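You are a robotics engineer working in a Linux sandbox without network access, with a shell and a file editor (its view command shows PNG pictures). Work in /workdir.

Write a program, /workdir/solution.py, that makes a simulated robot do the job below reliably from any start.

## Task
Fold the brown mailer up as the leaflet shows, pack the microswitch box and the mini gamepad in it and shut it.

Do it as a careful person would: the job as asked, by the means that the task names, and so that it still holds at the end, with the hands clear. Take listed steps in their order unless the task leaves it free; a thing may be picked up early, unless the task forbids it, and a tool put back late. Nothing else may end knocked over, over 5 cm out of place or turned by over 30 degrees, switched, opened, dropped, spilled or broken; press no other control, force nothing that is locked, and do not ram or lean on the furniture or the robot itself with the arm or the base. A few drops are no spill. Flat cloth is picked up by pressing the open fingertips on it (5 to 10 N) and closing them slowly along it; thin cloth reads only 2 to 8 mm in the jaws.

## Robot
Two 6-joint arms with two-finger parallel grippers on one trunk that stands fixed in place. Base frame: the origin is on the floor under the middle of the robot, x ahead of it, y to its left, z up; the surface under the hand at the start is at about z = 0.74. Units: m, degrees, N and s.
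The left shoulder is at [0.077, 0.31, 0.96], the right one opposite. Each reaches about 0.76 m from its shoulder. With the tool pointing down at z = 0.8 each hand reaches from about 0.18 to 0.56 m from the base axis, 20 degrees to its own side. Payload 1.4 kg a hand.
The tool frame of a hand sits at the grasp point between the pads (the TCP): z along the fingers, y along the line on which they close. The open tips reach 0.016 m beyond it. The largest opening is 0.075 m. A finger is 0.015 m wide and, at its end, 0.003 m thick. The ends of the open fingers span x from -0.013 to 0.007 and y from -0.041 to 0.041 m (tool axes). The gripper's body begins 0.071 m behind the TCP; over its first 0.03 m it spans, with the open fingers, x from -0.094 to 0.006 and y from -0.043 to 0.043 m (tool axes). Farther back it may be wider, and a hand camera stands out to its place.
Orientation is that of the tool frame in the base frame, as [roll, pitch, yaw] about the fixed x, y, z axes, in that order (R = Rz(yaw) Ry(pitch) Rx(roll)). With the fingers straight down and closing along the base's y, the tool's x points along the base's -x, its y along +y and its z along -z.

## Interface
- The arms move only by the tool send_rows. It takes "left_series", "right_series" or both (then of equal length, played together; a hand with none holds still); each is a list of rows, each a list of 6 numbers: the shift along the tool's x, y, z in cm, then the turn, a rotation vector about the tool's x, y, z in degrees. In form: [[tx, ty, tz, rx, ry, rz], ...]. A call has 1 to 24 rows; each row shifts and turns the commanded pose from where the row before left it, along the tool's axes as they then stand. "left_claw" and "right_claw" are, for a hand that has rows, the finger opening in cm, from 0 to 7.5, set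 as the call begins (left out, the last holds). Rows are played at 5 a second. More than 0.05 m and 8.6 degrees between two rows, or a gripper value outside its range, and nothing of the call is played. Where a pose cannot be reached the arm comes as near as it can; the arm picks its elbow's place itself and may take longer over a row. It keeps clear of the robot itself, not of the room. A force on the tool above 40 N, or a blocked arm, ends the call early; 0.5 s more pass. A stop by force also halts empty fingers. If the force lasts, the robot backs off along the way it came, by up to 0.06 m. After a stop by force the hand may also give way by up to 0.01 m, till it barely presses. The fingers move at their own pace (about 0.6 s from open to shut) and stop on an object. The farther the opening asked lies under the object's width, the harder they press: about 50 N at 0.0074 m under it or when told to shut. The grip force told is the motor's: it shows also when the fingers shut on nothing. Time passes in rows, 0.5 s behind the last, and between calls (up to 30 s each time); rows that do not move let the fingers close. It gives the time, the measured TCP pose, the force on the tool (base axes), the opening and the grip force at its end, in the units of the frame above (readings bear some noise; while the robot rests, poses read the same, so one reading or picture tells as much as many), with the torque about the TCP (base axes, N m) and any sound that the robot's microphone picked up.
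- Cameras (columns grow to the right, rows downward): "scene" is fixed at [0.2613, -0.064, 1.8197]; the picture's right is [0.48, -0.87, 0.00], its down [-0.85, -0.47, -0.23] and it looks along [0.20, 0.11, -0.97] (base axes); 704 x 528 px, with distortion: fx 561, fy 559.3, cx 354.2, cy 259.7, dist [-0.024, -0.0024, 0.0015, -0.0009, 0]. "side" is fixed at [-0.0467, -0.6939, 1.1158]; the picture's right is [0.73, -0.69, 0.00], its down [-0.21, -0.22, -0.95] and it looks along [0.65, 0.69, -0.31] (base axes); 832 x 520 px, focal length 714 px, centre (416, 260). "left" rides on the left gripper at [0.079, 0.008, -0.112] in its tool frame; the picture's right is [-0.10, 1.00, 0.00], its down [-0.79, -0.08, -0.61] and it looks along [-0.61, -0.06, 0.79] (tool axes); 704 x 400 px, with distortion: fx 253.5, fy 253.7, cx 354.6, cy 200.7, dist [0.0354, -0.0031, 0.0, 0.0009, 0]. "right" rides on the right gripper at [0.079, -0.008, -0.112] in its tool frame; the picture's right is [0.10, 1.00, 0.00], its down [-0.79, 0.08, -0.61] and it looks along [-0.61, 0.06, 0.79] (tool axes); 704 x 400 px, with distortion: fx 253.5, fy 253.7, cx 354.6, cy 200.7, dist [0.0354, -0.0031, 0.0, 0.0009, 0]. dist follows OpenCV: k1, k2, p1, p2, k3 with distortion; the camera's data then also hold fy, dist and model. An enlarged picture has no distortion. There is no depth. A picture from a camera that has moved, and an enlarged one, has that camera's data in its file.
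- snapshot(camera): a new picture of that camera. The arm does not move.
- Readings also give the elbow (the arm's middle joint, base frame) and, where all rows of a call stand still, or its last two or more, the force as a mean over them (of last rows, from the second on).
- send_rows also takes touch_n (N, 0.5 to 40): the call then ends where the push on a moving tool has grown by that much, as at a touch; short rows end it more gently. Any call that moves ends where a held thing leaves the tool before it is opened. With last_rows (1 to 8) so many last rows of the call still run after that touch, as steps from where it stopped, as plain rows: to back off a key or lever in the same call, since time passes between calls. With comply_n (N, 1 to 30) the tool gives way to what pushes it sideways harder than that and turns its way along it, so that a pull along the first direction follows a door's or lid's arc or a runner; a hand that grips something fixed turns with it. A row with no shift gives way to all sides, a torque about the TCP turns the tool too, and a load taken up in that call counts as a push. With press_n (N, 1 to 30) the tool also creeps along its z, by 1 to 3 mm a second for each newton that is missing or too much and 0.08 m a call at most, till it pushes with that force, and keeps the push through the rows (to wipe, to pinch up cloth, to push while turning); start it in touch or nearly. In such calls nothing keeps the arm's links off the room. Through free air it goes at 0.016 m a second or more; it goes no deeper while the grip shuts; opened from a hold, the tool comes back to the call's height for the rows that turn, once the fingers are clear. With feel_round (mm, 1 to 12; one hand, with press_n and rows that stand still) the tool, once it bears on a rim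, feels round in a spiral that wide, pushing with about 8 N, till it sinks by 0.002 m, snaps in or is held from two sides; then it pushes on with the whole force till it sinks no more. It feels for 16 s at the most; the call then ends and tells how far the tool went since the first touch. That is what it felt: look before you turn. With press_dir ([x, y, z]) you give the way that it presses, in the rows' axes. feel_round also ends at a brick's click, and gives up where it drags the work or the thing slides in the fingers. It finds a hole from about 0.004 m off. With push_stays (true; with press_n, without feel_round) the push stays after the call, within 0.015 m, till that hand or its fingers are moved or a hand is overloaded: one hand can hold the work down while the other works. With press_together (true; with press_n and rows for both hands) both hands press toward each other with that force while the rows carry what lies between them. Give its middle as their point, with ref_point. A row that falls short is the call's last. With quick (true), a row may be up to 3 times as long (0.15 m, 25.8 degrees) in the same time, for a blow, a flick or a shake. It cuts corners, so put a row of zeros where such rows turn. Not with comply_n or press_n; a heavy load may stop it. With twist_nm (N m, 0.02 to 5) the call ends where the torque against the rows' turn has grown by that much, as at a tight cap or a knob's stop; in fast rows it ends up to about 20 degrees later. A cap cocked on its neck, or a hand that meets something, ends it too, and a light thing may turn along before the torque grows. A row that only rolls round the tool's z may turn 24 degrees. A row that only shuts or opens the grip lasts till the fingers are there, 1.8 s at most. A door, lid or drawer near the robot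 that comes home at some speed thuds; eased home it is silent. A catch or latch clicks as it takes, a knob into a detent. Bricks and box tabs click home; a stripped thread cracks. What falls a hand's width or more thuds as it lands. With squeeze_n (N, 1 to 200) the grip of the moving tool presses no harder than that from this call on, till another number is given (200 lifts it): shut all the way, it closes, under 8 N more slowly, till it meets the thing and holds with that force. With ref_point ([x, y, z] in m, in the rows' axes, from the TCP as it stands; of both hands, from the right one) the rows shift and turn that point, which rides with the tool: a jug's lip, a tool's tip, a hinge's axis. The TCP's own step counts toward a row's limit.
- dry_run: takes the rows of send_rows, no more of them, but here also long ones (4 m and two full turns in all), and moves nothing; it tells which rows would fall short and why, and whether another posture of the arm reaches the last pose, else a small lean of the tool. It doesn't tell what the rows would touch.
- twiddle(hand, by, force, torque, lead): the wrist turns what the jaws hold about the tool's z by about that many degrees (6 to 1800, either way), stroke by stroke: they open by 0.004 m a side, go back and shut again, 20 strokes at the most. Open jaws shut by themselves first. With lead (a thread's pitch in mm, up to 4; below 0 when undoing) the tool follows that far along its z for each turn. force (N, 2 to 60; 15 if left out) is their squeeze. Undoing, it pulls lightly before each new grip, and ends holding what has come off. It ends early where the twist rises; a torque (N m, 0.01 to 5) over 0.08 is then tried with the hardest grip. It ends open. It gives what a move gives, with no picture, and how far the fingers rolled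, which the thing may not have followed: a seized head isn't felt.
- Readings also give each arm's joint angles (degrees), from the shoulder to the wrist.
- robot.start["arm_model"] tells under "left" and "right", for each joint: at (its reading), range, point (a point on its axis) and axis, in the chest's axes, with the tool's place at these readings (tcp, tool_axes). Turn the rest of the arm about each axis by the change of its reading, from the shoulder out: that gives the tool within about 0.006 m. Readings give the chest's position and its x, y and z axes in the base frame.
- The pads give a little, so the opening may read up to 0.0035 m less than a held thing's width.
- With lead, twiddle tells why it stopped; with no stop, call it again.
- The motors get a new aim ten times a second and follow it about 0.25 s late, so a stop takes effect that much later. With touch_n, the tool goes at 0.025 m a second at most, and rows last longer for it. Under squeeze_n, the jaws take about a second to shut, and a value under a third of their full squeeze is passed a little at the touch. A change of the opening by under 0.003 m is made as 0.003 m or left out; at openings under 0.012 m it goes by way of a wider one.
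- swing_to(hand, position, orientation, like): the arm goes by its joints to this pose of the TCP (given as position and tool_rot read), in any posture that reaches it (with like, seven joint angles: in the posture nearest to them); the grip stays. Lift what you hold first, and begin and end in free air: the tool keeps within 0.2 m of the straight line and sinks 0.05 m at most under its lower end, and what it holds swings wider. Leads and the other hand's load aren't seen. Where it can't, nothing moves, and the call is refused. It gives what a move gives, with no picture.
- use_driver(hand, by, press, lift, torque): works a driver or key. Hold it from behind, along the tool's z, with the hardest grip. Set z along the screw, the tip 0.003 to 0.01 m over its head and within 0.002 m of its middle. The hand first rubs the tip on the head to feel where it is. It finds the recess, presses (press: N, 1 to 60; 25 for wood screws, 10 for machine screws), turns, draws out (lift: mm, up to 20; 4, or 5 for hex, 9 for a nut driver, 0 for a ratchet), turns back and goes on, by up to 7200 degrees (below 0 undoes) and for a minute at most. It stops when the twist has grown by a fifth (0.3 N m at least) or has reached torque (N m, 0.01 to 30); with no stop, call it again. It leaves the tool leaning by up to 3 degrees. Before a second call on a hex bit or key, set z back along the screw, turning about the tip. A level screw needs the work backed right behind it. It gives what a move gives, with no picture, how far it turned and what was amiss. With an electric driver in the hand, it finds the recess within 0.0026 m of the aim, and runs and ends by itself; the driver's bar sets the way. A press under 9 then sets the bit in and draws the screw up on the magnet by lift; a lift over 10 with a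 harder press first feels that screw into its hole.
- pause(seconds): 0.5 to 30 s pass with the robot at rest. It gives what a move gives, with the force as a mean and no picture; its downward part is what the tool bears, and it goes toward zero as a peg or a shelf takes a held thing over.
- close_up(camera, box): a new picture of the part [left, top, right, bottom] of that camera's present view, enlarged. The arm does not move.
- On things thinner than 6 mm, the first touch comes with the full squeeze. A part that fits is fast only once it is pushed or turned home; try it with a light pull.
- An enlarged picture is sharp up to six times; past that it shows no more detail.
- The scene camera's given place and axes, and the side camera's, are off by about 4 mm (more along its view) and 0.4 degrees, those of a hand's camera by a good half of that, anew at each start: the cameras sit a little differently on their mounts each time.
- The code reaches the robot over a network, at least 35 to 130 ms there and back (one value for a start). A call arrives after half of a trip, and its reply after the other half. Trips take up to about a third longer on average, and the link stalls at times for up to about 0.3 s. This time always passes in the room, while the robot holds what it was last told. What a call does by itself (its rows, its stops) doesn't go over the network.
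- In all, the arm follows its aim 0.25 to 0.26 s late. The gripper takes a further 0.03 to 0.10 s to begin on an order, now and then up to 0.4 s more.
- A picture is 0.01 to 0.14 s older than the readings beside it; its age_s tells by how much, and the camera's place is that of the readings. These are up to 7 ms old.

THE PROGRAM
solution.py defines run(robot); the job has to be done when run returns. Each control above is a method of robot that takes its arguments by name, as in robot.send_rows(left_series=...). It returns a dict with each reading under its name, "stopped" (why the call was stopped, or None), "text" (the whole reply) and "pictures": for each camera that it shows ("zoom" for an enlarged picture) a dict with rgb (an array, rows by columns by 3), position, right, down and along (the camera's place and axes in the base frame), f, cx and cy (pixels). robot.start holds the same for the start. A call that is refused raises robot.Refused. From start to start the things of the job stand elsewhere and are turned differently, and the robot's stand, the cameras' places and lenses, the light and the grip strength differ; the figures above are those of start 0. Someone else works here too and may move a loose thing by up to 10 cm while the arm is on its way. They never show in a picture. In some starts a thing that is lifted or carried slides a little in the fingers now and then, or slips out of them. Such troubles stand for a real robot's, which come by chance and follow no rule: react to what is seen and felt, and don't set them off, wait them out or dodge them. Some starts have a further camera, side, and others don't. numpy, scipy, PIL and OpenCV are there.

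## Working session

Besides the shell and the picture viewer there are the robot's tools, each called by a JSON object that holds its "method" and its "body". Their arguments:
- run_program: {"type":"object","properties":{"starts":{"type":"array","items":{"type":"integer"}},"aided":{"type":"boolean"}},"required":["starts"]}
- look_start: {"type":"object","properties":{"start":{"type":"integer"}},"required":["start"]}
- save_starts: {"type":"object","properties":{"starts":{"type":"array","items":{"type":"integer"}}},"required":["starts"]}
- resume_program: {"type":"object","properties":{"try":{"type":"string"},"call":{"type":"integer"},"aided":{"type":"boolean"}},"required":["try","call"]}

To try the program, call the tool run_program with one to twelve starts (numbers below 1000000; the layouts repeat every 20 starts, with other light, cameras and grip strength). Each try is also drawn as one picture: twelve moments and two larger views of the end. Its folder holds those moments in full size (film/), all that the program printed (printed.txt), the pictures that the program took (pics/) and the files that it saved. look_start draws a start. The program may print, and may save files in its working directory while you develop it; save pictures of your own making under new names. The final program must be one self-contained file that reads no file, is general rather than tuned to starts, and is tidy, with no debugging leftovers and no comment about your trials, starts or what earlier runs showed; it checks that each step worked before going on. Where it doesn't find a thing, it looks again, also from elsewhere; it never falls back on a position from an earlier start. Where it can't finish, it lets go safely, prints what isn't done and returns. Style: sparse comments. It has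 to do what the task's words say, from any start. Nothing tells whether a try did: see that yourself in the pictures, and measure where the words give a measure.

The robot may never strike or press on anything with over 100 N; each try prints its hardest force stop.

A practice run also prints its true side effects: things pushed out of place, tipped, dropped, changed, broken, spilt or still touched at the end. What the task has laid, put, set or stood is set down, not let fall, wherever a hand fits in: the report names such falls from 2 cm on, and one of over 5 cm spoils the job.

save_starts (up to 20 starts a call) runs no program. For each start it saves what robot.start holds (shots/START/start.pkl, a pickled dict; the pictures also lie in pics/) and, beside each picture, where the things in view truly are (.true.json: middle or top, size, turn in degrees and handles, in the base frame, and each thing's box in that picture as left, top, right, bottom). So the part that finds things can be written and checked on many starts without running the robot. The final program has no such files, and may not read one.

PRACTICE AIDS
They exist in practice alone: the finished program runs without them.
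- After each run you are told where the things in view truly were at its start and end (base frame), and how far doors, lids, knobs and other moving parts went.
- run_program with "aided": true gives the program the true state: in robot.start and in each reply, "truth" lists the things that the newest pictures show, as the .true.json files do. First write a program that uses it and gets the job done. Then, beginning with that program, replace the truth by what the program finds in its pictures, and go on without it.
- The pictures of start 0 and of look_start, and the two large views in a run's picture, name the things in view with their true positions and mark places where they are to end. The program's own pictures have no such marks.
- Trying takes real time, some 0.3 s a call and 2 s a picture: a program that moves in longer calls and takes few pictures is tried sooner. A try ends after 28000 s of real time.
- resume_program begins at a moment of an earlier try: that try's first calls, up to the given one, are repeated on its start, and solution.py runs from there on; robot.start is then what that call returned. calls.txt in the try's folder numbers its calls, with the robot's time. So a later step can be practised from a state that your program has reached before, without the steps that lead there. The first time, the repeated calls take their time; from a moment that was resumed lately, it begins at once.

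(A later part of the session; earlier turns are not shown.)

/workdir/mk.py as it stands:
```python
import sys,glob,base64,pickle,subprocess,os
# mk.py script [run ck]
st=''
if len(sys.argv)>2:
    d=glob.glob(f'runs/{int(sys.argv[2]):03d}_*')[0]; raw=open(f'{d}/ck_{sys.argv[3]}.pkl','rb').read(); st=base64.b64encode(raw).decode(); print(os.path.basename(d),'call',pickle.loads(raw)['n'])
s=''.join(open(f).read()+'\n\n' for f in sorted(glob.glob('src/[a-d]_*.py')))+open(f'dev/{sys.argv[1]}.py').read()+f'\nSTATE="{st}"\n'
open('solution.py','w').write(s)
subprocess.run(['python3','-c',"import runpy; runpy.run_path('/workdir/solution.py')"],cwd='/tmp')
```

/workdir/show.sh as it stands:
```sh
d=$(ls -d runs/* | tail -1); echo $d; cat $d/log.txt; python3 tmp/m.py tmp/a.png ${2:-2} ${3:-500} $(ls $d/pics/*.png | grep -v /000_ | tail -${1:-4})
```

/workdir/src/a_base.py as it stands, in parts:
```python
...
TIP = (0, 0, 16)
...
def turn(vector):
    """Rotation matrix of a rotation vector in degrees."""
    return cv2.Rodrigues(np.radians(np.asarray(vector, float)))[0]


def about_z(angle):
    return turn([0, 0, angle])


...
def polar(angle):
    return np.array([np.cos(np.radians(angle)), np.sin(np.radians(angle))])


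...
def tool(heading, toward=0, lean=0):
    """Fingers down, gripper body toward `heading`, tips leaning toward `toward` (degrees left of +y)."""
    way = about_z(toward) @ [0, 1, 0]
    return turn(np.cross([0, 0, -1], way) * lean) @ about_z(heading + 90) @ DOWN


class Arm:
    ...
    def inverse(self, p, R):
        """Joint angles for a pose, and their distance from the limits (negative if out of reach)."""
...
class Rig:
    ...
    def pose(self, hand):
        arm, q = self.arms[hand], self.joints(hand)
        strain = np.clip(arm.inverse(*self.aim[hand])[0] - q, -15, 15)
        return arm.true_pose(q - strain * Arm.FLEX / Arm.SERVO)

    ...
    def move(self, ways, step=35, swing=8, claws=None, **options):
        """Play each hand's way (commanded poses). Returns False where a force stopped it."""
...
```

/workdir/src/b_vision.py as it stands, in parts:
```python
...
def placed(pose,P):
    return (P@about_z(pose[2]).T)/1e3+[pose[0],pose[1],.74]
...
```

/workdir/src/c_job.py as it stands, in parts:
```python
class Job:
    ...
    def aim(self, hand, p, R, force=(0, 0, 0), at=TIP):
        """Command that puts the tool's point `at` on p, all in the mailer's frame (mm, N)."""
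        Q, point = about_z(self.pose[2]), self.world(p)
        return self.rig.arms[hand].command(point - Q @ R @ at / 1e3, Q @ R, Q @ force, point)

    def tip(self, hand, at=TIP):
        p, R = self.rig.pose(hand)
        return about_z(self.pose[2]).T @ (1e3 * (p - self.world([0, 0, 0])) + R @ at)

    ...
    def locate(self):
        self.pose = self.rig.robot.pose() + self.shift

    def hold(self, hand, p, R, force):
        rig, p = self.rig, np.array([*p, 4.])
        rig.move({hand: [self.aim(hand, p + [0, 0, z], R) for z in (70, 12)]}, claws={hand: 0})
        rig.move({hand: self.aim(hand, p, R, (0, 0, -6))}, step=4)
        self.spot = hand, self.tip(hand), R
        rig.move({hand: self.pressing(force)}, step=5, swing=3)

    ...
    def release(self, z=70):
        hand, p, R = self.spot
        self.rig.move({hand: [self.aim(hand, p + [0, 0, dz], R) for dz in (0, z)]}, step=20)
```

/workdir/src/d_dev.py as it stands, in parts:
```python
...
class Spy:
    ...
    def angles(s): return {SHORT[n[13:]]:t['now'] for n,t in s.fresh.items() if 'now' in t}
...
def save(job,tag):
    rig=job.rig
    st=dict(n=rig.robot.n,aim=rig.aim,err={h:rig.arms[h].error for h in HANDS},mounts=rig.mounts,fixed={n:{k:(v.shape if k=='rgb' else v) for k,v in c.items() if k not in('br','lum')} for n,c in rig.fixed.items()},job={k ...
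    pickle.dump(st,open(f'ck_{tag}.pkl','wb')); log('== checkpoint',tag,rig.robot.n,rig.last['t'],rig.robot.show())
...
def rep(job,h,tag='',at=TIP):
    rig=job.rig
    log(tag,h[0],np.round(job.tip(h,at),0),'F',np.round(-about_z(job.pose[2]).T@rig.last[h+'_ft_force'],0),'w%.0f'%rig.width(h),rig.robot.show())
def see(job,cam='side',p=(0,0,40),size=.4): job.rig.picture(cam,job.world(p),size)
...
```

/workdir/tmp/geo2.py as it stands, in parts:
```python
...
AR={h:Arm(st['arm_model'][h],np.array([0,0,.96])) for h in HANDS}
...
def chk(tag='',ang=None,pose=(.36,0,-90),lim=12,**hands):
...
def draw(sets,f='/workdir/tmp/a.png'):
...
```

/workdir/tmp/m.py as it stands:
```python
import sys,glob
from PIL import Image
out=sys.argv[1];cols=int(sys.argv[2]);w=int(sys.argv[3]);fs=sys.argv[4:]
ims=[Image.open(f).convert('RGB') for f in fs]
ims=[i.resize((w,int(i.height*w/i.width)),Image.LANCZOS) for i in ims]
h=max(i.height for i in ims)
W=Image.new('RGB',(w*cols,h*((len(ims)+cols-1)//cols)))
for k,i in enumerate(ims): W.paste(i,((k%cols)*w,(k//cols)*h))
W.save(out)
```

```bash
cd /workdir && cat > tmp/t.py <<'E'
exec(open('/workdir/tmp/geo2.py').read())
print(AR['right'].limits.T, AR['right'].points*1e3)
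Q=about_z(-90)
def m(h,p,R,pose=(.36,0,-90)):
    Q=about_z(pose[2]); return AR[h].inverse(placed(pose,np.array(p,float)-R@TIP),Q@R)
for p in ((0,-51,8),(-40,-51,8),(0,50,150),(0,150,5),(0,50,8),(60,100,30)):
    print(p)
    for toward in (180,150,120,90,45,0):
        print('  toward',toward,[[int(m('right',p,tool(hd,toward,l))[1]) for l in (0,15,30,45,60)] for hd in (-90,90)])
E
python3 tmp/t.py
```

```text
[[-148.  -88.    2.  -88.    2. -118.]
 [ 173.  118.  175.   88.  178.  118.]] [[  60. -300.  919.]
 [  77. -290.  960.]
 [ 142. -249. 1212.]
 [ 356. -117. 1193.]
 [ 390.  -96. 1120.]
 [ 357. -116. 1084.]]
(0, -51, 8)
  toward 180 [[-62, -41, -18, -21, -190], [44, 27, 6, -81, -153]]
  toward 150 [[-62, -35, -5, 8, 6], [44, 39, 30, 16, -35]]
  toward 120 [[-62, -38, -14, 2, 11], [44, 52, 57, 43, 28]]
  toward 90 [[-62, -46, -36, -37, -56], [44, 63, 53, 42, 33]]
  toward 45 [[-62, -62, -62, -62, -95], [44, 63, 45, 31, 13]]
  toward 0 [[-62, -79, -92, -98, -92], [44, 59, 60, 46, 31]]
(-40, -51, 8)
  toward 180 [[-77, -56, -32, -71, -134], [38, 20, -35, -90, -144]]
  toward 150 [[-77, -52, -23, 3, 5], [38, 34, 26, 13, -58]]
  toward 120 [[-77, -55, -36, -18, 0], [38, 48, 56, 43, 28]]
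  toward 90 [[-77, -63, -57, -62, -84], [38, 59, 61, 48, 38]]
  toward 45 [[-77, -78, -78, -77, -75], [38, 64, 54, 39, 22]]
  toward 0 [[-77, -93, -105, -111, -105], [38, 52, 60, 45, 30]]
(0, 50, 150)
  toward 180 [[-29, -46, -126, -185, -230], [1, -78, -127, -172, -218]]
  toward 150 [[-29, -7, -48, -164, -155], [1, -36, -83, -125, -175]]
  toward 120 [[-29, -7, 4, 11, 14], [1, 8, 11, 10, 4]]
  toward 90 [[-29, -13, -5, -5, -23], [1, 23, 40, 50, 36]]
  toward 45 [[-29, -26, -26, -29, -36], [1, 33, 59, 55, 38]]
  toward 0 [[-29, -39, -44, -40, -20], [1, 26, 45, 51, 38]]
(0, 150, 5)
  toward 180 [[-5, -30, -76, -123, -172], [-33, -61, -94, -135, -179]]
  toward 150 [[-5, -14, -43, -80, -124], [-33, -48, -65, -92, -130]]
  toward 120 [[-5, 3, 9, -14, -33], [-33, -28, -30, -35, -42]]
  toward 90 [[-5, 2, 4, 4, 0], [-33, 24, 46, 47, 33]]
  toward 45 [[-5, -2, -3, -9, -21], [-33, 43, 65, 65, 40]]
  toward 0 [[-5, -12, -13, -5, 4], [-33, 35, 58, 56, 46]]
(0, 50, 8)
  toward 180 [[-29, -13, -59, -112, -162], [30, -4, -62, -110, -159]]
  toward 150 [[-29, -7, 5, -65, -92], [30, 18, -52, -57, -109]]
  toward 120 [[-29, -7, 4, 11, 21], [30, 35, 37, 35, 26]]
  toward 90 [[-29, -13, -5, -5, -23], [30, 49, 63, 50, 36]]
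  toward 45 [[-29, -26, -26, -29, -36], [30, 59, 63, 47, 25]]
  toward 0 [[-29, -39, -44, -40, -20], [30, 51, 64, 51, 38]]
(60, 100, 30)
  toward 180 [[1, 5, -73, -133, -181], [27, -14, -80, -129, -178]]
  toward 150 [[1, 7, -8, -76, -130], [27, 8, -41, -91, -142]]
  toward 120 [[1, 8, 14, 21, 3], [27, 27, 23, 14, -56]]
  toward 90 [[1, 6, 10, 12, 11], [27, 42, 55, 46, 31]]
  toward 45 [[1, 3, 3, 1, -8], [27, 55, 62, 47, 32]]
  toward 0 [[1, 0, -2, 0, 5], [27, 51, 66, 57, 46]]
```

```bash
cd /workdir && cat > tmp/t.py <<'E'
exec(open('/workdir/tmp/geo2.py').read())
# card with the back part flat and the base lifted
def tipped(th,ang):
    K=card(dict(ang,back=th)); Q=turn([-th,0,0]); a=np.array([0,51.5,1.5])
    return {n:(X-a)@Q.T+a for n,X in K.items()}
import builtins
_card=card
def jaw(R,w,d,x=0): 
    s=np.sign(R[:,1]@np.array(d,float)); return np.array([x,s*w/2,16])
S=[]
for th in (0,60,90,110):
    card=lambda a,th=th:{n:(X-np.array([0,51.5,1.5]))@turn([-th,0,0]).T+[0,51.5,1.5] for n,X in _card(dict(a,back=th)).items()}
    RL=tool(-100,-100,35); RR=tool(90,30,18); r=162 if th<80 else 145
    c,s=polar(th)
    S.append(chk(f'th{th}',{},left=((-30,103,3),RL,72,jaw(RL,74,(0,-1,0),6)),right=((22,51.5-r*c-3,max(1,r*s-10)),RR,0,TIP)))
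draw(S[1:])
E
python3 tmp/t.py
```

```text
th0: [l ik 44 finger-back 1 finger-lid 0] [r ik 49 finger-front -0] arms 132 fore-j5
th60: [l ik 44 finger-back 1 finger-lid 0] [r ik 49 finger-front 0] arms 47 fore-j5
th90: [l ik 44 finger-back 1 finger-lid 0] [r ik 44 finger-front -0] arms 30 fore-j5
th110: [l ik 44 finger-base -1 finger-front -1 finger-back 1 finger-lid 0 body-base -1 body-front -1 body-outerL 8 motor-front 9] [r ik 41 finger-front -1] arms 0 j4-body
```

View /workdir/tmp/a.png

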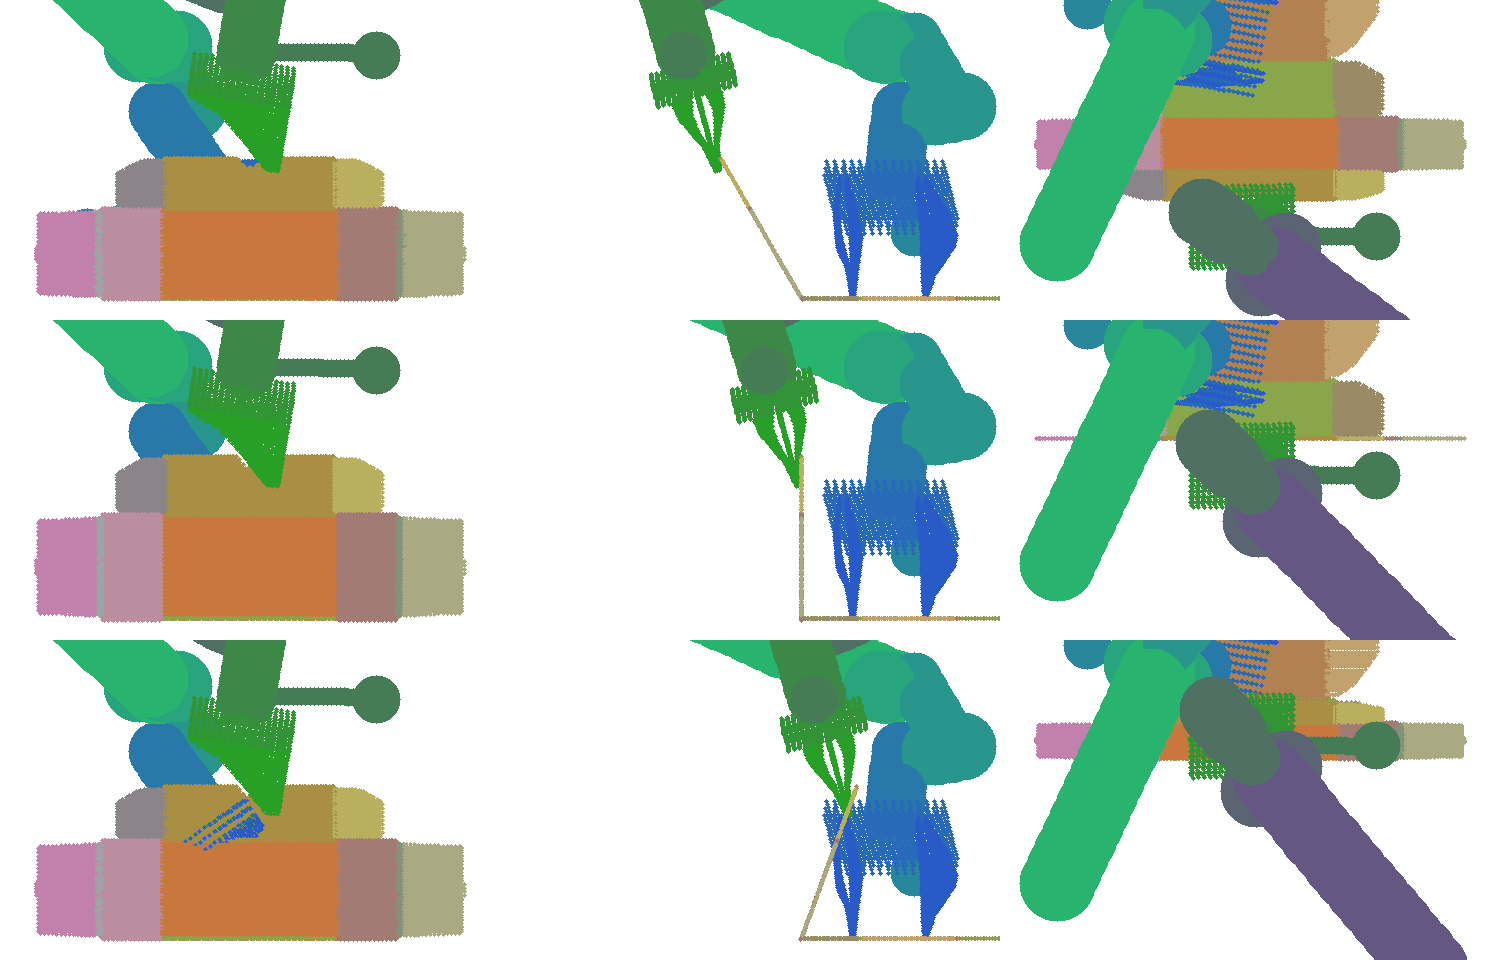

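```bash
cd /workdir
cat > dev/g1.py <<'E'
def jaw(R,w,d,x=0):
    return np.array([x,np.sign(R[:,1]@np.array(d,float))*w/2,16])
def script(job):
    rig=job.rig; see(job,'scene',(0,50,0),.7); job.locate()
    R=tool(90,10,10); at=jaw(R,30,(0,-1,0)); X=22
    def W(y,z,f=(0,0)): return job.aim('right',(X,y,z),R,(0,*f),at)
    rig.move({'right':W(-122,40)},claws={'right':30})
    job.hold('left',(-10,98),tool(-90,-80,35),(0,-2,-15)); job.locate(); rep(job,'left','hold')
    rig.move({'right':W(-122,10)}); rig.move({'right':W(-122,0,(0,-3))},step=4); rep(job,'right','table',at)
    z0=job.tip('right',at)[2]
    rig.move({'right':W(-108,z0,(4,-2))},step=4); rep(job,'right','slide',at)
    y0=job.tip('right',at)[1]; r=51.5-y0
    see(job,'side',(0,-100,10),.15)
    def arc(t,N,T):
        c,s=polar(t); return W(51.5-r*c,z0+r*s,(N*c+T*s,-N*s+T*c))
    rig.move({'right':W(y0,z0,(5,-1))},step=4); rep(job,'right','load',at)
    for t in (2,5,10,20,35,50,65,75):
        rig.move({'right':arc(t,5,min(2.2,.5+t/10))},step=8); rep(job,'right',t,at)
        if t in(10,75): see(job,'side',(0,-30,60),.4)
        if t>6 and rig.robot.angles()['back']<3: break
    else:
        rig.move({'right':[arc(t,2,1) for t in (65,50,40)]+[arc(35,0,0)]},step=15); rep(job,'right','back',at)
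    p=job.tip('right',at); rig.move({'right':W(p[1]-15,p[2]+30)}); rep(job,'right','off',at)
    job.release(); rep(job,'left','rel'); see(job,'side',(0,30,60),.5)
E
python3 mk.py g1 25 placed
```

```text
025_start7 call 24
```

{"method": "resume_program", "body": {"try": "025_start7", "call": 24, "aided": true}}

```text
start 7: the program ran to its end; ended at 54 s after 17 calls; force stops 0; side effects: mailer front is still touched; mailer back is still touched; picture: runs/030_start7/film.png
truly, at the start (base frame, m): brown mailer middle [0.412, -0.028, 0.741], turned -83.0 degrees; microswitch box middle [0.514, -0.332, 0.748], turned -22.0 degrees; brown mailer inside top [0.416, -0.027, 0.743], turned -83.0 degrees; mini gamepad middle [0.439, 0.347, 0.748], turned -146.0 degrees; brown mailer right front ear middle [0.347, -0.145, 0.741], turned to -0.0 degrees (shut 90.0, open 0.0); brown mailer front wall middle [0.332, -0.038, 0.741], turned to 0.0 degrees (shut 90.0, open 0.0); brown mailer right outer wall middle [0.428, -0.145, 0.741], turned to -0.0 degrees (shut 90.0, open 0.0); brown mailer right wall top middle [0.432, -0.177, 0.741], turned to -0.0 degrees (shut 90.0, open 0.0); brown mailer right inner wall middle [0.436, -0.209, 0.741], turned to -0.0 degrees (shut 90.0, open 0.0); brown mailer left front ear middle [0.32, 0.069, 0.741], turned to -0.0 degrees (shut 90.0, open 0.0); brown mailer right back ear middle [0.505, -0.124, 0.741], turned to 0.0 degrees (shut 90.0, open 0.0); brown mailer back wall middle [0.493, -0.017, 0.741], turned to -0.0 degrees (shut 90.0, open 0.0); brown mailer left outer wall middle [0.397, 0.089, 0.741], turned to -0.0 degrees (shut 90.0, open 0.0); brown mailer left wall top middle [0.393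, 0.122, 0.741], turned to -0.0 degrees (shut 90.0, open 0.0); brown mailer left back ear middle [0.477, 0.089, 0.741], turned to 0.0 degrees (shut 90.0, open 0.0); brown mailer right lid wing middle [0.584, -0.105, 0.741], turned to 0.0 degrees (shut 90.0, open 0.0)
truly, at the end (base frame, m): brown mailer middle [0.401, -0.015, 0.776], turned -87.0 degrees; microswitch box middle [0.514, -0.332, 0.748], turned -22.0 degrees; brown mailer inside top [0.405, -0.015, 0.774], turned -87.0 degrees; mini gamepad middle [0.439, 0.347, 0.748], turned -146.0 degrees; brown mailer back wall middle [0.47, -0.012, 0.742], turned to 40.5 degrees (shut 90.0, open 0.0); brown mailer front wall middle [0.343, -0.018, 0.831], turned to 6.4 degrees (shut 90.0, open 0.0); brown mailer lid middle [0.549, -0.009, 0.741], turned to 0.5 degrees (shut 90.0, open 0.0); brown mailer left back ear middle [0.463, 0.095, 0.742], turned to 0.1 degrees (shut 90.0, open 0.0); brown mailer right front ear middle [0.348, -0.125, 0.83], turned to 0.0 degrees (shut 90.0, open 0.0); brown mailer left lid wing middle [0.545, 0.09, 0.742], turned to 0.2 degrees (shut 90.0, open 0.0); brown mailer left outer wall middle [0.396, 0.103, 0.776], turned to 0.1 degrees (shut 90.0, open 0.0); brown mailer right back ear middle [0.473, -0.12, 0.742], turned to 0.1 degrees (shut 90.0, open 0.0); brown mailer left front ear middle [0.339, 0.089, 0.83], turned to 0.0 degrees (shut 90.0, open 0.0); brown mailer right lid wing middle [0.554, -0.107, 0.742], turned to 0.1 degrees (shut 90.0, open 0.0); brown mailer tuck flap middle [0.625, -0.005, 0.742], turned to -0.0 degrees (shut 90.0, open 0.0); brown mailer right outer wall middle [0.407, -0.133, 0.776], turned to 0.1 degrees (shut 90.0, open 0.0)
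truly, parts that move: brown mailer right front ear turns from 90 (shut) to 0 (open) degrees: -0 at the start, -0 to -0 on the way, 0 at the end; brown mailer front wall turns from 90 (shut) to 0 (open) degrees: 0 at the start, 0 to 6.4 on the way, 6.4 at the end; brown mailer right outer wall turns from 90 (shut) to 0 (open) degrees: -0 at the start, -0 to 0.1 on the way, 0.1 at the end; brown mailer right wall top turns from 90 (shut) to 0 (open) degrees: -0 at the start, -0 to 0.1 on the way, 0.1 at the end; brown mailer right inner wall turns from 90 (shut) to 0 (open) degrees: -0 at the start, -0 to -0 on the way, -0 at the end; brown mailer left front ear turns from 90 (shut) to 0 (open) degrees: -0 at the start, -0 to -0 on the way, 0 at the end; brown mailer right back ear turns from 90 (shut) to 0 (open) degrees: 0 at the start, 0 to 0.1 on the way, 0.1 at the end; brown mailer back wall turns from 90 (shut) to 0 (open) degrees: -0 at the start, -0 to 40.5 on the way, 40.5 at the end
```

```bash
cd /workdir && sh show.sh 4 2 500
```

```text
runs/030_start7
hold l [-9. 95. 10.] F [ -0.  -2. -15.] w0  | 0.389 -0.016 -88
table r [  23. -125.    0.] F [ 0. -1. -4.] w30  | 0.389 -0.016 -88
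slide r [  23. -111.    1.] F [-1.  7. -2.] w30  | 0.389 -0.016 -88
load r [  24. -113.    0.] F [-2.  5. -0.] w30  | 0.389 -0.016 -88
2 r [  24. -112.    4.] F [0. 4. 2.] w30 back=1 | 0.389 -0.016 -88 tilt 1
5 r [  24. -111.   13.] F [0. 4. 5.] w30 back=4 front=1 | 0.389 -0.016 -88 tilt 4
10 r [  23. -110.   27.] F [0. 4. 3.] w30 back=8 front=3 | 0.389 -0.016 -88 tilt 8
20 r [  24. -103.   53.] F [-5.  9.  1.] w30 back=16 front=6 | 0.391 -0.016 -87 tilt 17
35 r [ 25. -86.  90.] F [-0.  5.  1.] w30 back=31 front=6 | 0.396 -0.015 -87 tilt 31
   >> right hand out of reach, approached as far as the arm can: row 4 (row 4: the arm would meet the other arm; short by 0.007 m and 0.0 degrees)
Traceback (most recent call last):
  File "solution.py", line 454, in run
    try: script(job)
         ~~~~~~^^^^^
  File "solution.py", line 476, in script
    rig.move({'right':arc(t,5,min(2.2,.5+t/10))},step=8); rep(job,'right',t,at)
    ~~~~~~~~^^^^^^^^^^^^^^^^^^^^^^^^^^^^^^^^^^^^^^^^^^^^
  File "solution.py", line 198, in move
    raise Failed('an arm could not follow its way')
<run_path>.Failed: an arm could not follow its way

== checkpoint end 41 53.9 back=40 front=6 | 0.401 -0.015 -87 tilt 41
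```

```bash
cd /workdir && cat >> tmp/geo2.py <<'E'
def jaw(R,w,d,x=0): return np.array([x,np.sign(R[:,1]@np.array(d,float))*w/2,16])
_card=card
def card(ang):
    K=_card(ang)
    if ang.get('tip'): K={n:(X-np.array([0,51.5,1.5]))@turn([-ang['back'],0,0]).T+[0,51.5,1.5] for n,X in K.items()}
    return K
E
cat > tmp/t.py <<'E'
exec(open('/workdir/tmp/geo2.py').read())
P=(.389,-.016,-88)
for RR,X,RL,XL in ((tool(90,10,10),22,tool(-90,-80,35),-10),(tool(90,65,28),40,tool(-90,-80,38),-10),(tool(90,70,35),30,tool(-90,-70,38),0),(tool(90,70,35),30,tool(-60,-60,40),0),(tool(90,70,35),30,tool(0,-90,45),0)):
  for th in (0,42,75):
    c,s=polar(th); r=162
    chk(f'th{th}',dict(back=th,tip=1),pose=P,left=((XL,98,3),RL,0,TIP),right=((X,51.5-r*c-3,max(1,r*s)),RR,30,jaw(RR,30,(0,-1,0))))
E
python3 tmp/t.py
```

```text
th0: [l ik 63 finger-back -0] [r ik 60 finger-front 2] arms 67 fore-j5
th42: [l ik 63 finger-back -0] [r ik 41 finger-front 2] arms 0 fore-j5
th75: [l ik 63 finger-back -0] [r ik 25 finger-front 2] arms -29 j4-body
th0: [l ik 61 finger-back -0] [r ik 34 finger-front 1] arms 109 j4-j5
th42: [l ik 61 finger-back -0] [r ik 51 finger-front 2] arms 72 j4-body
th75: [l ik 61 finger-back -0 body-base 12] [r ik 50 finger-front 2] arms 40 j4-finger
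th0: [l ik 67 finger-back -0] [r ik 30 finger-front 1] arms 97 j4-j5
th42: [l ik 67 finger-back -0] [r ik 46 finger-front 2] arms 52 j4-body
th75: [l ik 67 finger-back -0 body-base 4 body-front 9] [r ik 57 finger-front 2] arms 36 j4-finger
th0: [l ik 70 finger-back -1] [r ik 30 finger-front 1] arms 98 j4-j5
th42: [l ik 70 finger-back -1 cam-outerL -8 cam-topL -2 cam-innerL 3] [r ik 46 finger-front 2] arms 54 j4-body
th75: [l ik 70 finger-back -1 body-base 0 cam-base 3 cam-outerL -10 cam-topL -3 cam-innerL 2] [r ik 57 finger-front 2] arms 41 j4-finger
th0: [l ik 48 finger-back 0 finger-lid 2] [r ik 30 finger-front 1] arms 110 cam-body
th42: [l ik 48 finger-back 0 finger-lid 2] [r ik 46 finger-front 2] arms 111 cam-finger
th75: [l ik 48 finger-back 0 finger-lid 2 cam-base -12 cam-front -10 cam-fearL -13 cam-outerL -13] [r ik 57 finger-front 2] arms 110 body-finger
```

View /workdir/runs/030_start7/film.png

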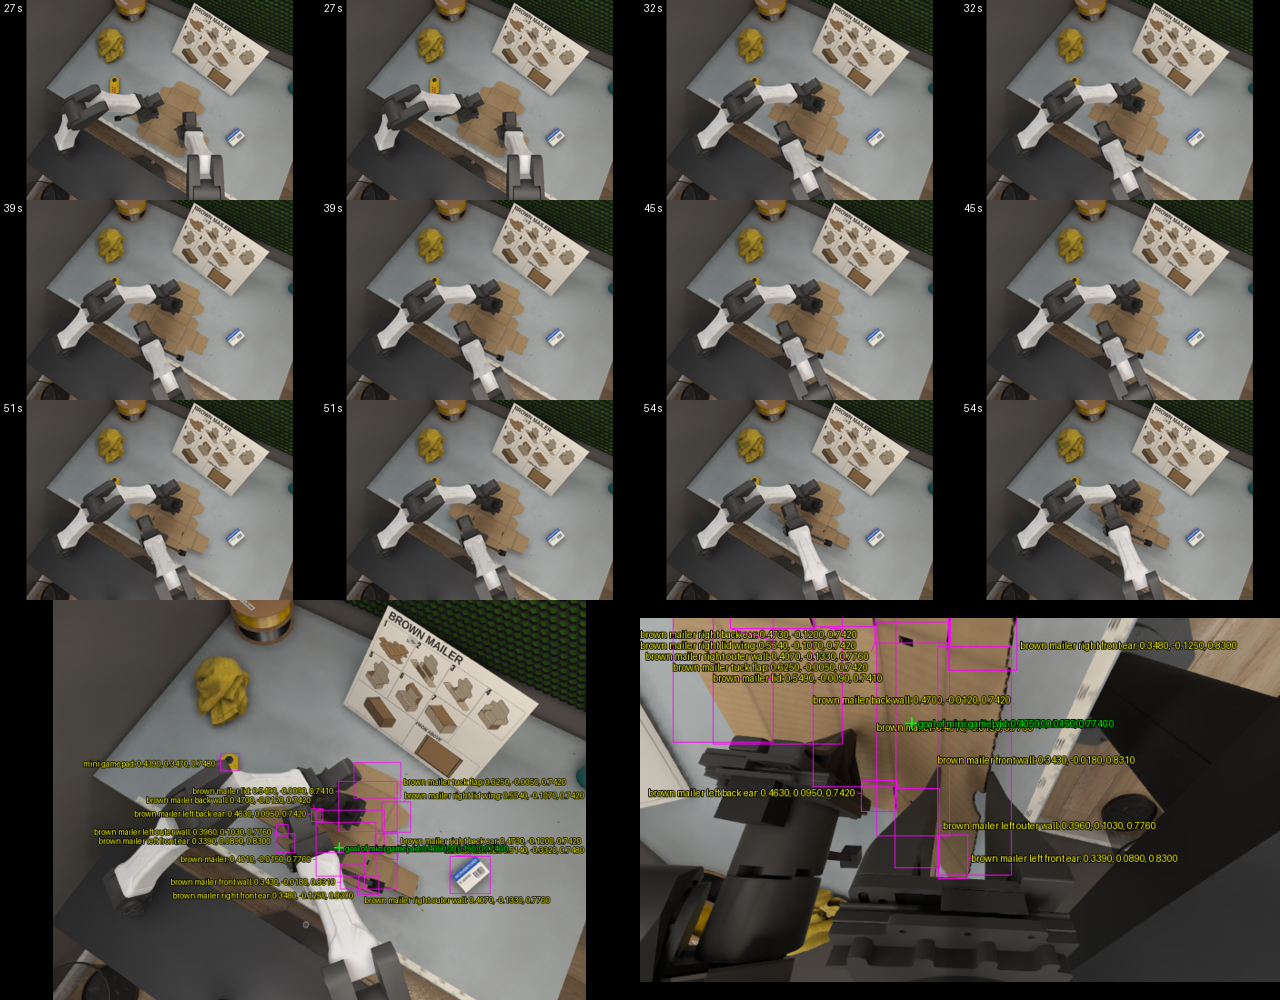

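```bash
cd /workdir && cat > tmp/t.py <<'E'
exec(open('/workdir/tmp/geo2.py').read())
P=(.389,-.016,-88)
for RR,X,RL,XL in ((tool(90,65,28),40,tool(-90,-80,38),(-50,170)),(tool(90,70,35),50,tool(-90,-90,40),(-50,180)),(tool(90,70,35),50,tool(-135,-90,45),(-50,170))):
  for th in (75,100,115):
    c,s=polar(th); r=147
    chk(f'th{th}',dict(back=th,tip=1),pose=P,left=((*XL,3),RL,0,TIP),right=((X,51.5-r*c-3,max(1,r*s)),RR,30,jaw(RR,30,(0,-1,0))))
for th in (130,147):
    c,s=polar(th); RR=tool(90,70,35)
    chk(f'th{th}',dict(back=th,tip=1),pose=P,right=((50,51.5-r*c-3,max(1,r*s)),RR,30,jaw(RR,30,(0,-1,0))))
E
python3 tmp/t.py
```

```text
th75: [l ik 57 finger-lid -1] [r ik 53 finger-front 1] arms 95 j4-body
th100: [l ik 57 finger-lid -1] [r ik 45 finger-front 1] arms 69 body-finger
th115: [l ik 57 finger-lid -1 body-front 3 motor-front 6 motor-fearL 2] [r ik 42 finger-front 0] arms 59 body-finger
th75: [l ik 44 finger-lid -1] [r ik 59 finger-front 0] arms 127 body-finger
th100: [l ik 44 finger-lid -1] [r ik 52 finger-front 1] arms 88 body-finger
th115: [l ik 44 finger-lid -1] [r ik 49 finger-front -1] arms 77 body-finger
th75: [l ik 11 finger-lid -0] [r ik 59 finger-front 0] arms 127 body-finger
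th100: [l ik 11 finger-lid -0 body-base 6 body-front 9 body-fearL 9 body-outerL 5] [r ik 52 finger-front 1] arms 94 body-finger
th115: [l ik 11 finger-base 2 finger-front 0 finger-lid -0 body-base -1 body-front -1 body-fearL -1 body-outerL -0 motor-front 11 motor-fearL -5] [r ik 49 finger-front -1] arms 87 body-finger
th130: [r ik 47 finger-front -0]
th147: [r ik 46 finger-front -1]
```

```bash
cd /workdir && cat >> src/a_base.py <<'E'


def jaw(R, width, side, x=0, z=16):
    """The tool's point at the tip of that finger which lies toward `side`."""
    return np.array([x, np.sign(R[:, 1] @ np.array(side, float)) * width / 2, z])
E
cat > dev/g1.py <<'E'
def script(job):
    rig=job.rig; see(job,'scene',(0,50,0),.7); job.locate()
    R=tool(90,65,28); at=jaw(R,30,(0,-1,0),5); X=35
    def W(y,z,f=(0,0)): return job.aim('right',(X,y,z),R,(0,*f),at)
    rig.move({'right':W(-122,40)},claws={'right':30})
    job.hold('left',(0,100),tool(-90,-85,38),(0,-2,-15)); rep(job,'left','hold')
    rig.move({'right':W(-122,10)}); rig.move({'right':W(-122,0,(0,-3))},step=4); rep(job,'right','table',at)
    z0=job.tip('right',at)[2]
    rig.move({'right':W(-108,z0,(4,-2))},step=4); rep(job,'right','slide',at)
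    y0=job.tip('right',at)[1]; r=51.5-y0
    def arc(t,N,T):
        c,s=polar(t); return W(51.5-r*c,z0+r*s,(N*c+T*s,-N*s+T*c))
    rig.move({'right':W(y0,z0,(5,-1))},step=4); rep(job,'right','load',at)
    for t in (5,10,20,35,50,65,75):
        rig.move({'right':arc(t,5,min(2.2,.5+t/10))},step=8); rep(job,'right',t,at)
        if t in(75,): see(job,'side',(0,-30,60),.4)
        if t>6 and rig.robot.angles()['back']<3: break
    else:
        rig.move({'right':[arc(t,3,1) for t in (65,50,40)]+[arc(35,0,0)]},step=15); rep(job,'right','back',at)
    p=job.tip('right',at); rig.move({'right':W(p[1]-15,p[2]+30)}); rep(job,'right','off',at)
    job.release(); rep(job,'left','rel'); save(job,'t1')
    job.hold('left',(-45,180),tool(-90,-90,40),(0,-1,-12)); rep(job,'left','hold')
    th=rig.robot.angles()['back']; r=162; z0=0; X=45; at=jaw(R,30,(0,-1,0),0,0)
    c,s=polar(th+1.5); rig.move({'right':[W(51.5-r*c-15,r*s+30),W(51.5-r*c-15,r*s)]}); rep(job,'right','behind',at)
    for t in (50,65,80):
        rig.move({'right':arc(t,3,t/35)},step=12); rep(job,'right',t,at)
    r=146; at=jaw(R,30,(0,-1,0),0)
    for t in (95,105,115):
        rig.move({'right':arc(t,2,2.4)},step=12); rep(job,'right',t,at)
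    see(job,'side',(0,80,60),.4)
    rig.move({'left':[job.aim('left',p,job.spot[2]) for p in ((-45,180,3),(-50,190,30),(-200,190,60))]},step=25); rep(job,'right','free',at)
    for t in (125,135,145,150):
        rig.move({'right':arc(t,2,2.6)},step=12); rep(job,'right',t,at)
    see(job,'side',(0,100,40),.4)
    for k in range(3):
        rig.move({'right':[arc(t,2,2) for t in (135,120)]},step=20);  rig.move({'right':[arc(t,2,2.6) for t in (135,150)]},step=20); rep(job,'right','cyc',at)
    rig.move({'right':[arc(t,1,1) for t in (135,120,105,90,80)]+[arc(70,0,0)]},step=20); rep(job,'right','back',at)
    p=job.tip('right',at); rig.move({'right':W(p[1]-10,p[2]+50)}); rep(job,'right','off',at)
    see(job,'side',(0,60,60),.5)
E
python3 mk.py g1 25 placed
```

```text
025_start7 call 24
```

{"method": "resume_program", "body": {"try": "025_start7", "call": 24, "aided": true}}

```text
start 7: the program ran to its end; ended at 96 s after 40 calls; force stops 0; side effects: none; picture: runs/031_start7/film.png
truly, at the start (base frame, m): brown mailer middle [0.412, -0.028, 0.741], turned -83.0 degrees; microswitch box middle [0.514, -0.332, 0.748], turned -22.0 degrees; brown mailer inside top [0.416, -0.027, 0.743], turned -83.0 degrees; mini gamepad middle [0.439, 0.347, 0.748], turned -146.0 degrees; brown mailer right front ear middle [0.347, -0.145, 0.741], turned to -0.0 degrees (shut 90.0, open 0.0); brown mailer front wall middle [0.332, -0.038, 0.741], turned to 0.0 degrees (shut 90.0, open 0.0); brown mailer right outer wall middle [0.428, -0.145, 0.741], turned to -0.0 degrees (shut 90.0, open 0.0); brown mailer right wall top middle [0.432, -0.177, 0.741], turned to -0.0 degrees (shut 90.0, open 0.0); brown mailer right inner wall middle [0.436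, -0.209, 0.741], turned to -0.0 degrees (shut 90.0, open 0.0); brown mailer left front ear middle [0.32, 0.069, 0.741], turned to -0.0 degrees (shut 90.0, open 0.0); brown mailer right back ear middle [0.505, -0.124, 0.741], turned to 0.0 degrees (shut 90.0, open 0.0); brown mailer back wall middle [0.493, -0.017, 0.741], turned to -0.0 degrees (shut 90.0, open 0.0); brown mailer left outer wall middle [0.397, 0.089, 0.741], turned to -0.0 degrees (shut 90.0, open 0.0); brown mailer left wall top middle [0.393, 0.122, 0.741], turned to -0.0 degrees (shut 90.0, open 0.0); brown mailer left back ear middle [0.477, 0.089, 0.741], turned to 0.0 degrees (shut 90.0, open 0.0); brown mailer right lid wing middle [0.584, -0.105, 0.741], turned to 0.0 degrees (shut 90.0, open 0.0)
truly, at the end (base frame, m): brown mailer middle [0.388, -0.016, 0.742], turned -87.0 degrees; microswitch box middle [0.514, -0.332, 0.748], turned -22.0 degrees; brown mailer inside top [0.392, -0.016, 0.743], turned -87.0 degrees; mini gamepad middle [0.439, 0.347, 0.748], turned -146.0 degrees; brown mailer left lid wing middle [0.544, 0.09, 0.742], turned to 0.1 degrees (shut 90.0, open 0.0); brown mailer left back ear middle [0.463, 0.095, 0.742], turned to 0.1 degrees (shut 90.0, open 0.0); brown mailer left inner wall middle [0.38, 0.167, 0.742], turned to -0.0 degrees (shut 90.0, open 0.0); brown mailer right outer wall middle [0.394, -0.134, 0.742], turned to 0.1 degrees (shut 90.0, open 0.0); brown mailer left wall top middle [0.382, 0.135, 0.742], turned to 0.2 degrees (shut 90.0, open 0.0); brown mailer right back ear middle [0.473, -0.12, 0.742], turned to 0.1 degrees (shut 90.0, open 0.0); brown mailer right wall top middle [0.395, -0.167, 0.742], turned to 0.1 degrees (shut 90.0,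 open 0.0); brown mailer right front ear middle [0.314, -0.127, 0.742], turned to -0.0 degrees (shut 90.0, open 0.0); brown mailer back wall middle [0.469, -0.012, 0.742], turned to 0.0 degrees (shut 90.0, open 0.0); brown mailer front wall middle [0.308, -0.02, 0.742], turned to 0.1 degrees (shut 90.0, open 0.0); brown mailer left outer wall middle [0.383, 0.102, 0.742], turned to 0.1 degrees (shut 90.0, open 0.0); brown mailer lid middle [0.549, -0.009, 0.742], turned to -0.0 degrees (shut 90.0, open 0.0)
truly, parts that move: brown mailer right front ear turns from 90 (shut) to 0 (open) degrees: -0 at the start, -0 to -0 on the way, -0 at the end; brown mailer front wall turns from 90 (shut) to 0 (open) degrees: 0 at the start, 0 to 2.8 on the way, 0.1 at the end; brown mailer right outer wall turns from 90 (shut) to 0 (open) degrees: -0 at the start, -0 to 0.1 on the way, 0.1 at the end; brown mailer right wall top turns from 90 (shut) to 0 (open) degrees: -0 at the start, -0 to 0.1 on the way, 0.1 at the end; brown mailer right inner wall turns from 90 (shut) to 0 (open) degrees: -0 at the start, -0 to -0 on the way, 0 at the end; brown mailer left front ear turns from 90 (shut) to 0 (open) degrees: -0 at the start, -0 to -0 on the way, -0 at the end; brown mailer right back ear turns from 90 (shut) to 0 (open) degrees: 0 at the start, 0 to 0.1 on the way, 0.1 at the end; brown mailer back wall turns from 90 (shut) to 0 (open) degrees: -0 at the start, -0 to 8.1 on the way, 0 at the end
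```

```bash
cd /workdir && sh show.sh 4 2 500
```

```text
runs/031_start7
hold l [ 2. 95. 10.] F [  2.   2. -15.] w0  | 0.389 -0.016 -88
table r [  39. -126.    1.] F [-2.  1. -9.] w30  | 0.389 -0.016 -88
slide r [  40. -112.    1.] F [-1.  6.  0.] w30  | 0.389 -0.016 -88
load r [  40. -113.    1.] F [-1.  4. -2.] w30  | 0.389 -0.016 -88
5 r [  40. -112.   13.] F [ 4. -2.  5.] w30 back=4 | 0.389 -0.016 -88 tilt 4
10 r [  40. -111.   27.] F [-0.  4.  4.] w30 back=8 front=3 | 0.389 -0.016 -88 tilt 8
20 r [ 30. -79.  66.] F [1. 2. 2.] w30  | 0.388 -0.016 -88
off r [ 36. -97.  93.] F [-1.  1.  4.] w30  | 0.388 -0.016 -88
rel l [-3. 92. 73.] F [-0. -1.  2.] w0  | 0.388 -0.016 -88
== checkpoint t1 38 54.2  | 0.388 -0.016 -88
hold l [-44. 177.  10.] F [ -2.  -5. -11.] w0  | 0.389 -0.016 -88
behind r [  44. -125.   17.] F [ -5.   5. -24.] w30  | 0.389 -0.016 -88
50 r [ 45. -37. 125.] F [-1.  2.  2.] w30  | 0.389 -0.016 -88
65 r [ 46.  -3. 149.] F [-3.  8.  2.] w30  | 0.388 -0.016 -88
80 r [ 48.  36. 159.] F [-3.  8.  1.] w30  | 0.388 -0.016 -88
95 r [ 48.  75. 143.] F [-2.  7.  2.] w30  | 0.388 -0.016 -88
105 r [ 50.  96. 137.] F [-2.  5.  1.] w30  | 0.388 -0.016 -88
115 r [ 50. 115. 124.] F [-4. 11.  0.] w30  | 0.388 -0.016 -88
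free r [ 50. 115. 124.] F [-0.  2. -0.] w30  | 0.388 -0.016 -87
125 r [ 49. 133. 110.] F [ 3. -5.  0.] w30  | 0.388 -0.016 -87
135 r [ 50. 147.  91.] F [-1.  3.  0.] w30  | 0.388 -0.016 -87
145 r [ 50. 159.  67.] F [-5. 13.  0.] w30  | 0.388 -0.016 -87
150 r [ 49. 161.  56.] F [-5. 15. -0.] w30  | 0.388 -0.016 -87
cyc r [ 51. 164.  56.] F [-3.  9. -0.] w30  | 0.388 -0.016 -87
cyc r [ 51. 164.  57.] F [-3. 11. -1.] w30  | 0.388 -0.016 -87
cyc r [ 51. 163.  57.] F [-1.  2. -0.] w30  | 0.388 -0.016 -87
back r [ 45.   0. 135.] F [ 3. -9. -1.] w30  | 0.388 -0.016 -87
off r [ 46. -13. 182.] F [-1.  0.  4.] w30  | 0.388 -0.016 -87
== checkpoint end 64 95.5  | 0.388 -0.016 -87
```

```bash
cd /workdir
cat > dev/g1.py <<'E'
def script(job):
    rig=job.rig; see(job,'scene',(0,50,0),.7); job.locate(); A=lambda:rig.robot.angles()['back']
    R=tool(90,0,11); at=jaw(R,30,(0,-1,0)); X=25
    def W(y,z,f=(0,0)): return job.aim('right',(X,y,z),R,(0,*f),at)
    rig.move({'right':W(-122,40)},claws={'right':30})
    job.hold('left',(-5,100),tool(-90,-85,38),(0,-4,-15)); rep(job,'left','hold')
    rig.move({'right':W(-122,10)}); rig.move({'right':W(-122,0,(0,-3))},step=4); rep(job,'right','table',at)
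    z0=job.tip('right',at)[2]
    rig.move({'right':W(-108,z0,(5,-2))},step=4); rep(job,'right','slide',at)
    y0=job.tip('right',at)[1]; r=51.5-y0
    def arc(t,N,T):
        c,s=polar(t); return W(51.5-r*c,z0+r*s,(N*c+T*s,-N*s+T*c))
    rig.move({'right':W(y0,z0,(8,-1))},step=4); rep(job,'right','load',at)
    for t in (10,20,33):
        rig.move({'right':arc(t,8,min(2.2,.5+t/10))},step=8); rep(job,'right',t,at)
    assert A()>20
    rig.move({'right':[arc(20,3,1),arc(12,0,0),arc(12,-2,0)]},step=15); rep(job,'right','back',at)
    R=tool(90,60,30); X=35; at=jaw(R,30,(0,-1,0),0,2); r=162; z0=0
    c,s=polar(A()+1); rig.move({'right':W(51.5-r*c-12,r*s)}); rep(job,'right','behind',at)
    for t in (20,35,50,65,75):
        rig.move({'right':arc(t,4,min(2.2,t/20))},step=12); rep(job,'right',t,at)
    assert A()>55
    rig.move({'right':[arc(t,2,1) for t in (65,50,40)]+[arc(32,0,0)]},step=15); rep(job,'right','back',at)
    job.release(); rep(job,'left','rel'); save(job,'t1')
    job.hold('left',(-45,180),tool(-90,-90,40),(0,-1,-12)); rep(job,'left','hold')
    X=45
    for t in (50,65,80):
        rig.move({'right':arc(t,3,t/35)},step=12); rep(job,'right',t,at)
    r=146; at=jaw(R,30,(0,-1,0),0)
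    for t in (95,105,115):
        rig.move({'right':arc(t,2,2.4)},step=12); rep(job,'right',t,at)
    see(job,'side',(0,80,60),.4)
    rig.move({'left':[job.aim('left',p,job.spot[2]) for p in ((-45,180,3),(-50,190,30),(-200,190,60))]},step=25); rep(job,'right','free',at)
    for t in (125,135,145,150):
        rig.move({'right':arc(t,2,2.6)},step=12); rep(job,'right',t,at)
    see(job,'side',(0,100,40),.4)
    for k in range(3):
        rig.move({'right':[arc(t,2,2) for t in (135,120)]},step=20);  rig.move({'right':[arc(t,2,2.6) for t in (135,150)]},step=20); rep(job,'right','cyc',at)
    rig.move({'right':[arc(t,1,1) for t in (135,120,105,90,80)]+[arc(70,0,0)]},step=20); rep(job,'right','back',at)
    p=job.tip('right',at); rig.move({'right':W(p[1]-10,p[2]+50)}); rep(job,'right','off',at)
    see(job,'side',(0,60,60),.5)
E
python3 mk.py g1 25 placed
```

```text
025_start7 call 24
```

{"method": "resume_program", "body": {"try": "025_start7", "call": 24, "aided": true}}

```text
start 7: the program ran to its end; ended at 53 s after 12 calls; force stops 0; side effects: mailer back is still touched; picture: runs/032_start7/film.png
truly, at the start (base frame, m): brown mailer middle [0.412, -0.028, 0.741], turned -83.0 degrees; microswitch box middle [0.514, -0.332, 0.748], turned -22.0 degrees; brown mailer inside top [0.416, -0.027, 0.743], turned -83.0 degrees; mini gamepad middle [0.439, 0.347, 0.748], turned -146.0 degrees; brown mailer right front ear middle [0.347, -0.145, 0.741], turned to -0.0 degrees (shut 90.0, open 0.0); brown mailer front wall middle [0.332, -0.038, 0.741], turned to 0.0 degrees (shut 90.0, open 0.0); brown mailer right outer wall middle [0.428, -0.145, 0.741], turned to -0.0 degrees (shut 90.0, open 0.0); brown mailer right wall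 top middle [0.432, -0.177, 0.741], turned to -0.0 degrees (shut 90.0, open 0.0); brown mailer right inner wall middle [0.436, -0.209, 0.741], turned to -0.0 degrees (shut 90.0, open 0.0); brown mailer left front ear middle [0.32, 0.069, 0.741], turned to -0.0 degrees (shut 90.0, open 0.0); brown mailer right back ear middle [0.505, -0.124, 0.741], turned to 0.0 degrees (shut 90.0, open 0.0); brown mailer back wall middle [0.493, -0.017, 0.741], turned to -0.0 degrees (shut 90.0, open 0.0); brown mailer left outer wall middle [0.397, 0.089, 0.741], turned to -0.0 degrees (shut 90.0, open 0.0); brown mailer left wall top middle [0.393, 0.122, 0.741], turned to -0.0 degrees (shut 90.0, open 0.0); brown mailer left back ear middle [0.477, 0.089, 0.741], turned to 0.0 degrees (shut 90.0, open 0.0); brown mailer right lid wing middle [0.584, -0.105, 0.741], turned to 0.0 degrees (shut 90.0, open 0.0)
truly, at the end (base frame, m): brown mailer middle [0.399, -0.016, 0.742], turned -87.0 degrees; microswitch box middle [0.514, -0.332, 0.748], turned -22.0 degrees; brown mailer inside top [0.403, -0.015, 0.743], turned -87.0 degrees; mini gamepad middle [0.439, 0.347, 0.748], turned -146.0 degrees; brown mailer back wall middle [0.48, -0.012, 0.742], turned to -0.0 degrees (shut 90.0, open 0.0); brown mailer lid middle [0.559, -0.008, 0.741], turned to 0.0 degrees (shut 90.0, open 0.0); brown mailer left back ear middle [0.473, 0.096, 0.742], turned to 0.1 degrees (shut 90.0, open 0.0); brown mailer left lid wing middle [0.555, 0.091, 0.742], turned to 0.1 degrees (shut 90.0, open 0.0); brown mailer front wall middle [0.318, -0.019, 0.742], turned to -0.0 degrees (shut 90.0, open 0.0); brown mailer right back ear middle [0.484, -0.119, 0.742], turned to 0.1 degrees (shut 90.0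, open 0.0); brown mailer left outer wall middle [0.393, 0.102, 0.742], turned to -0.0 degrees (shut 90.0, open 0.0); brown mailer right lid wing middle [0.564, -0.106, 0.742], turned to 0.1 degrees (shut 90.0, open 0.0); brown mailer right outer wall middle [0.405, -0.133, 0.742], turned to -0.0 degrees (shut 90.0, open 0.0); brown mailer right front ear middle [0.325, -0.127, 0.742], turned to 0.0 degrees (shut 90.0, open 0.0); brown mailer tuck flap middle [0.635, -0.004, 0.742], turned to -0.0 degrees (shut 90.0, open 0.0); brown mailer left wall top middle [0.392, 0.135, 0.742], turned to 0.2 degrees (shut 90.0, open 0.0)
truly, parts that move: brown mailer right front ear turns from 90 (shut) to 0 (open) degrees: -0 at the start, -0 to -0 on the way, 0 at the end; brown mailer front wall turns from 90 (shut) to 0 (open) degrees: 0 at the start, 0 to 0 on the way, -0 at the end; brown mailer right outer wall turns from 90 (shut) to 0 (open) degrees: -0 at the start, -0 to -0 on the way, -0 at the end; brown mailer right wall top turns from 90 (shut) to 0 (open) degrees: -0 at the start, -0 to 0.1 on the way, 0.1 at the end; brown mailer right inner wall turns from 90 (shut) to 0 (open) degrees: -0 at the start, -0 to -0 on the way, -0 at the end; brown mailer left front ear turns from 90 (shut) to 0 (open) degrees: -0 at the start, -0 to -0 on the way, 0 at the end; brown mailer right back ear turns from 90 (shut) to 0 (open) degrees: 0 at the start, 0 to 0.1 on the way, 0.1 at the end; brown mailer back wall turns from 90 (shut) to 0 (open) degrees: -0 at the start, -0 to -0 on the way, -0 at the end
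```

```bash
cd /workdir && sh show.sh 3 3 450
```

```text
runs/032_start7
   >> stopped in row 18 (left hand): the arm was blocked (hand on something outside); the commanded pose is now the measured one
hold l [-3. 98. 11.] F [ 1. -1.  0.] w0  | 0.389 -0.016 -88
table r [  25. -125.    0.] F [-1.  0. -3.] w30  | 0.389 -0.016 -88
slide r [ 15. -82.   8.] F [ 4. -3.  1.] w30  | 0.399 -0.016 -87
load r [  9. -34.  18.] F [-7.  4. -2.] w30  | 0.399 -0.016 -87
10 r [ 12. -30.  39.] F [0. 2. 5.] w30  | 0.399 -0.016 -87
20 r [ 13. -25.  60.] F [-0.  1.  1.] w30  | 0.399 -0.016 -87
33 r [ 17. -14.  81.] F [ 0. -0.  2.] w30  | 0.399 -0.016 -87
Traceback (most recent call last):
  File "solution.py", line 459, in run
    try: script(job)
         ~~~~~~^^^^^
  File "solution.py", line 479, in script
    assert A()>20
           ^^^^^^
AssertionError

== checkpoint end 36 53.1  | 0.399 -0.016 -87
```

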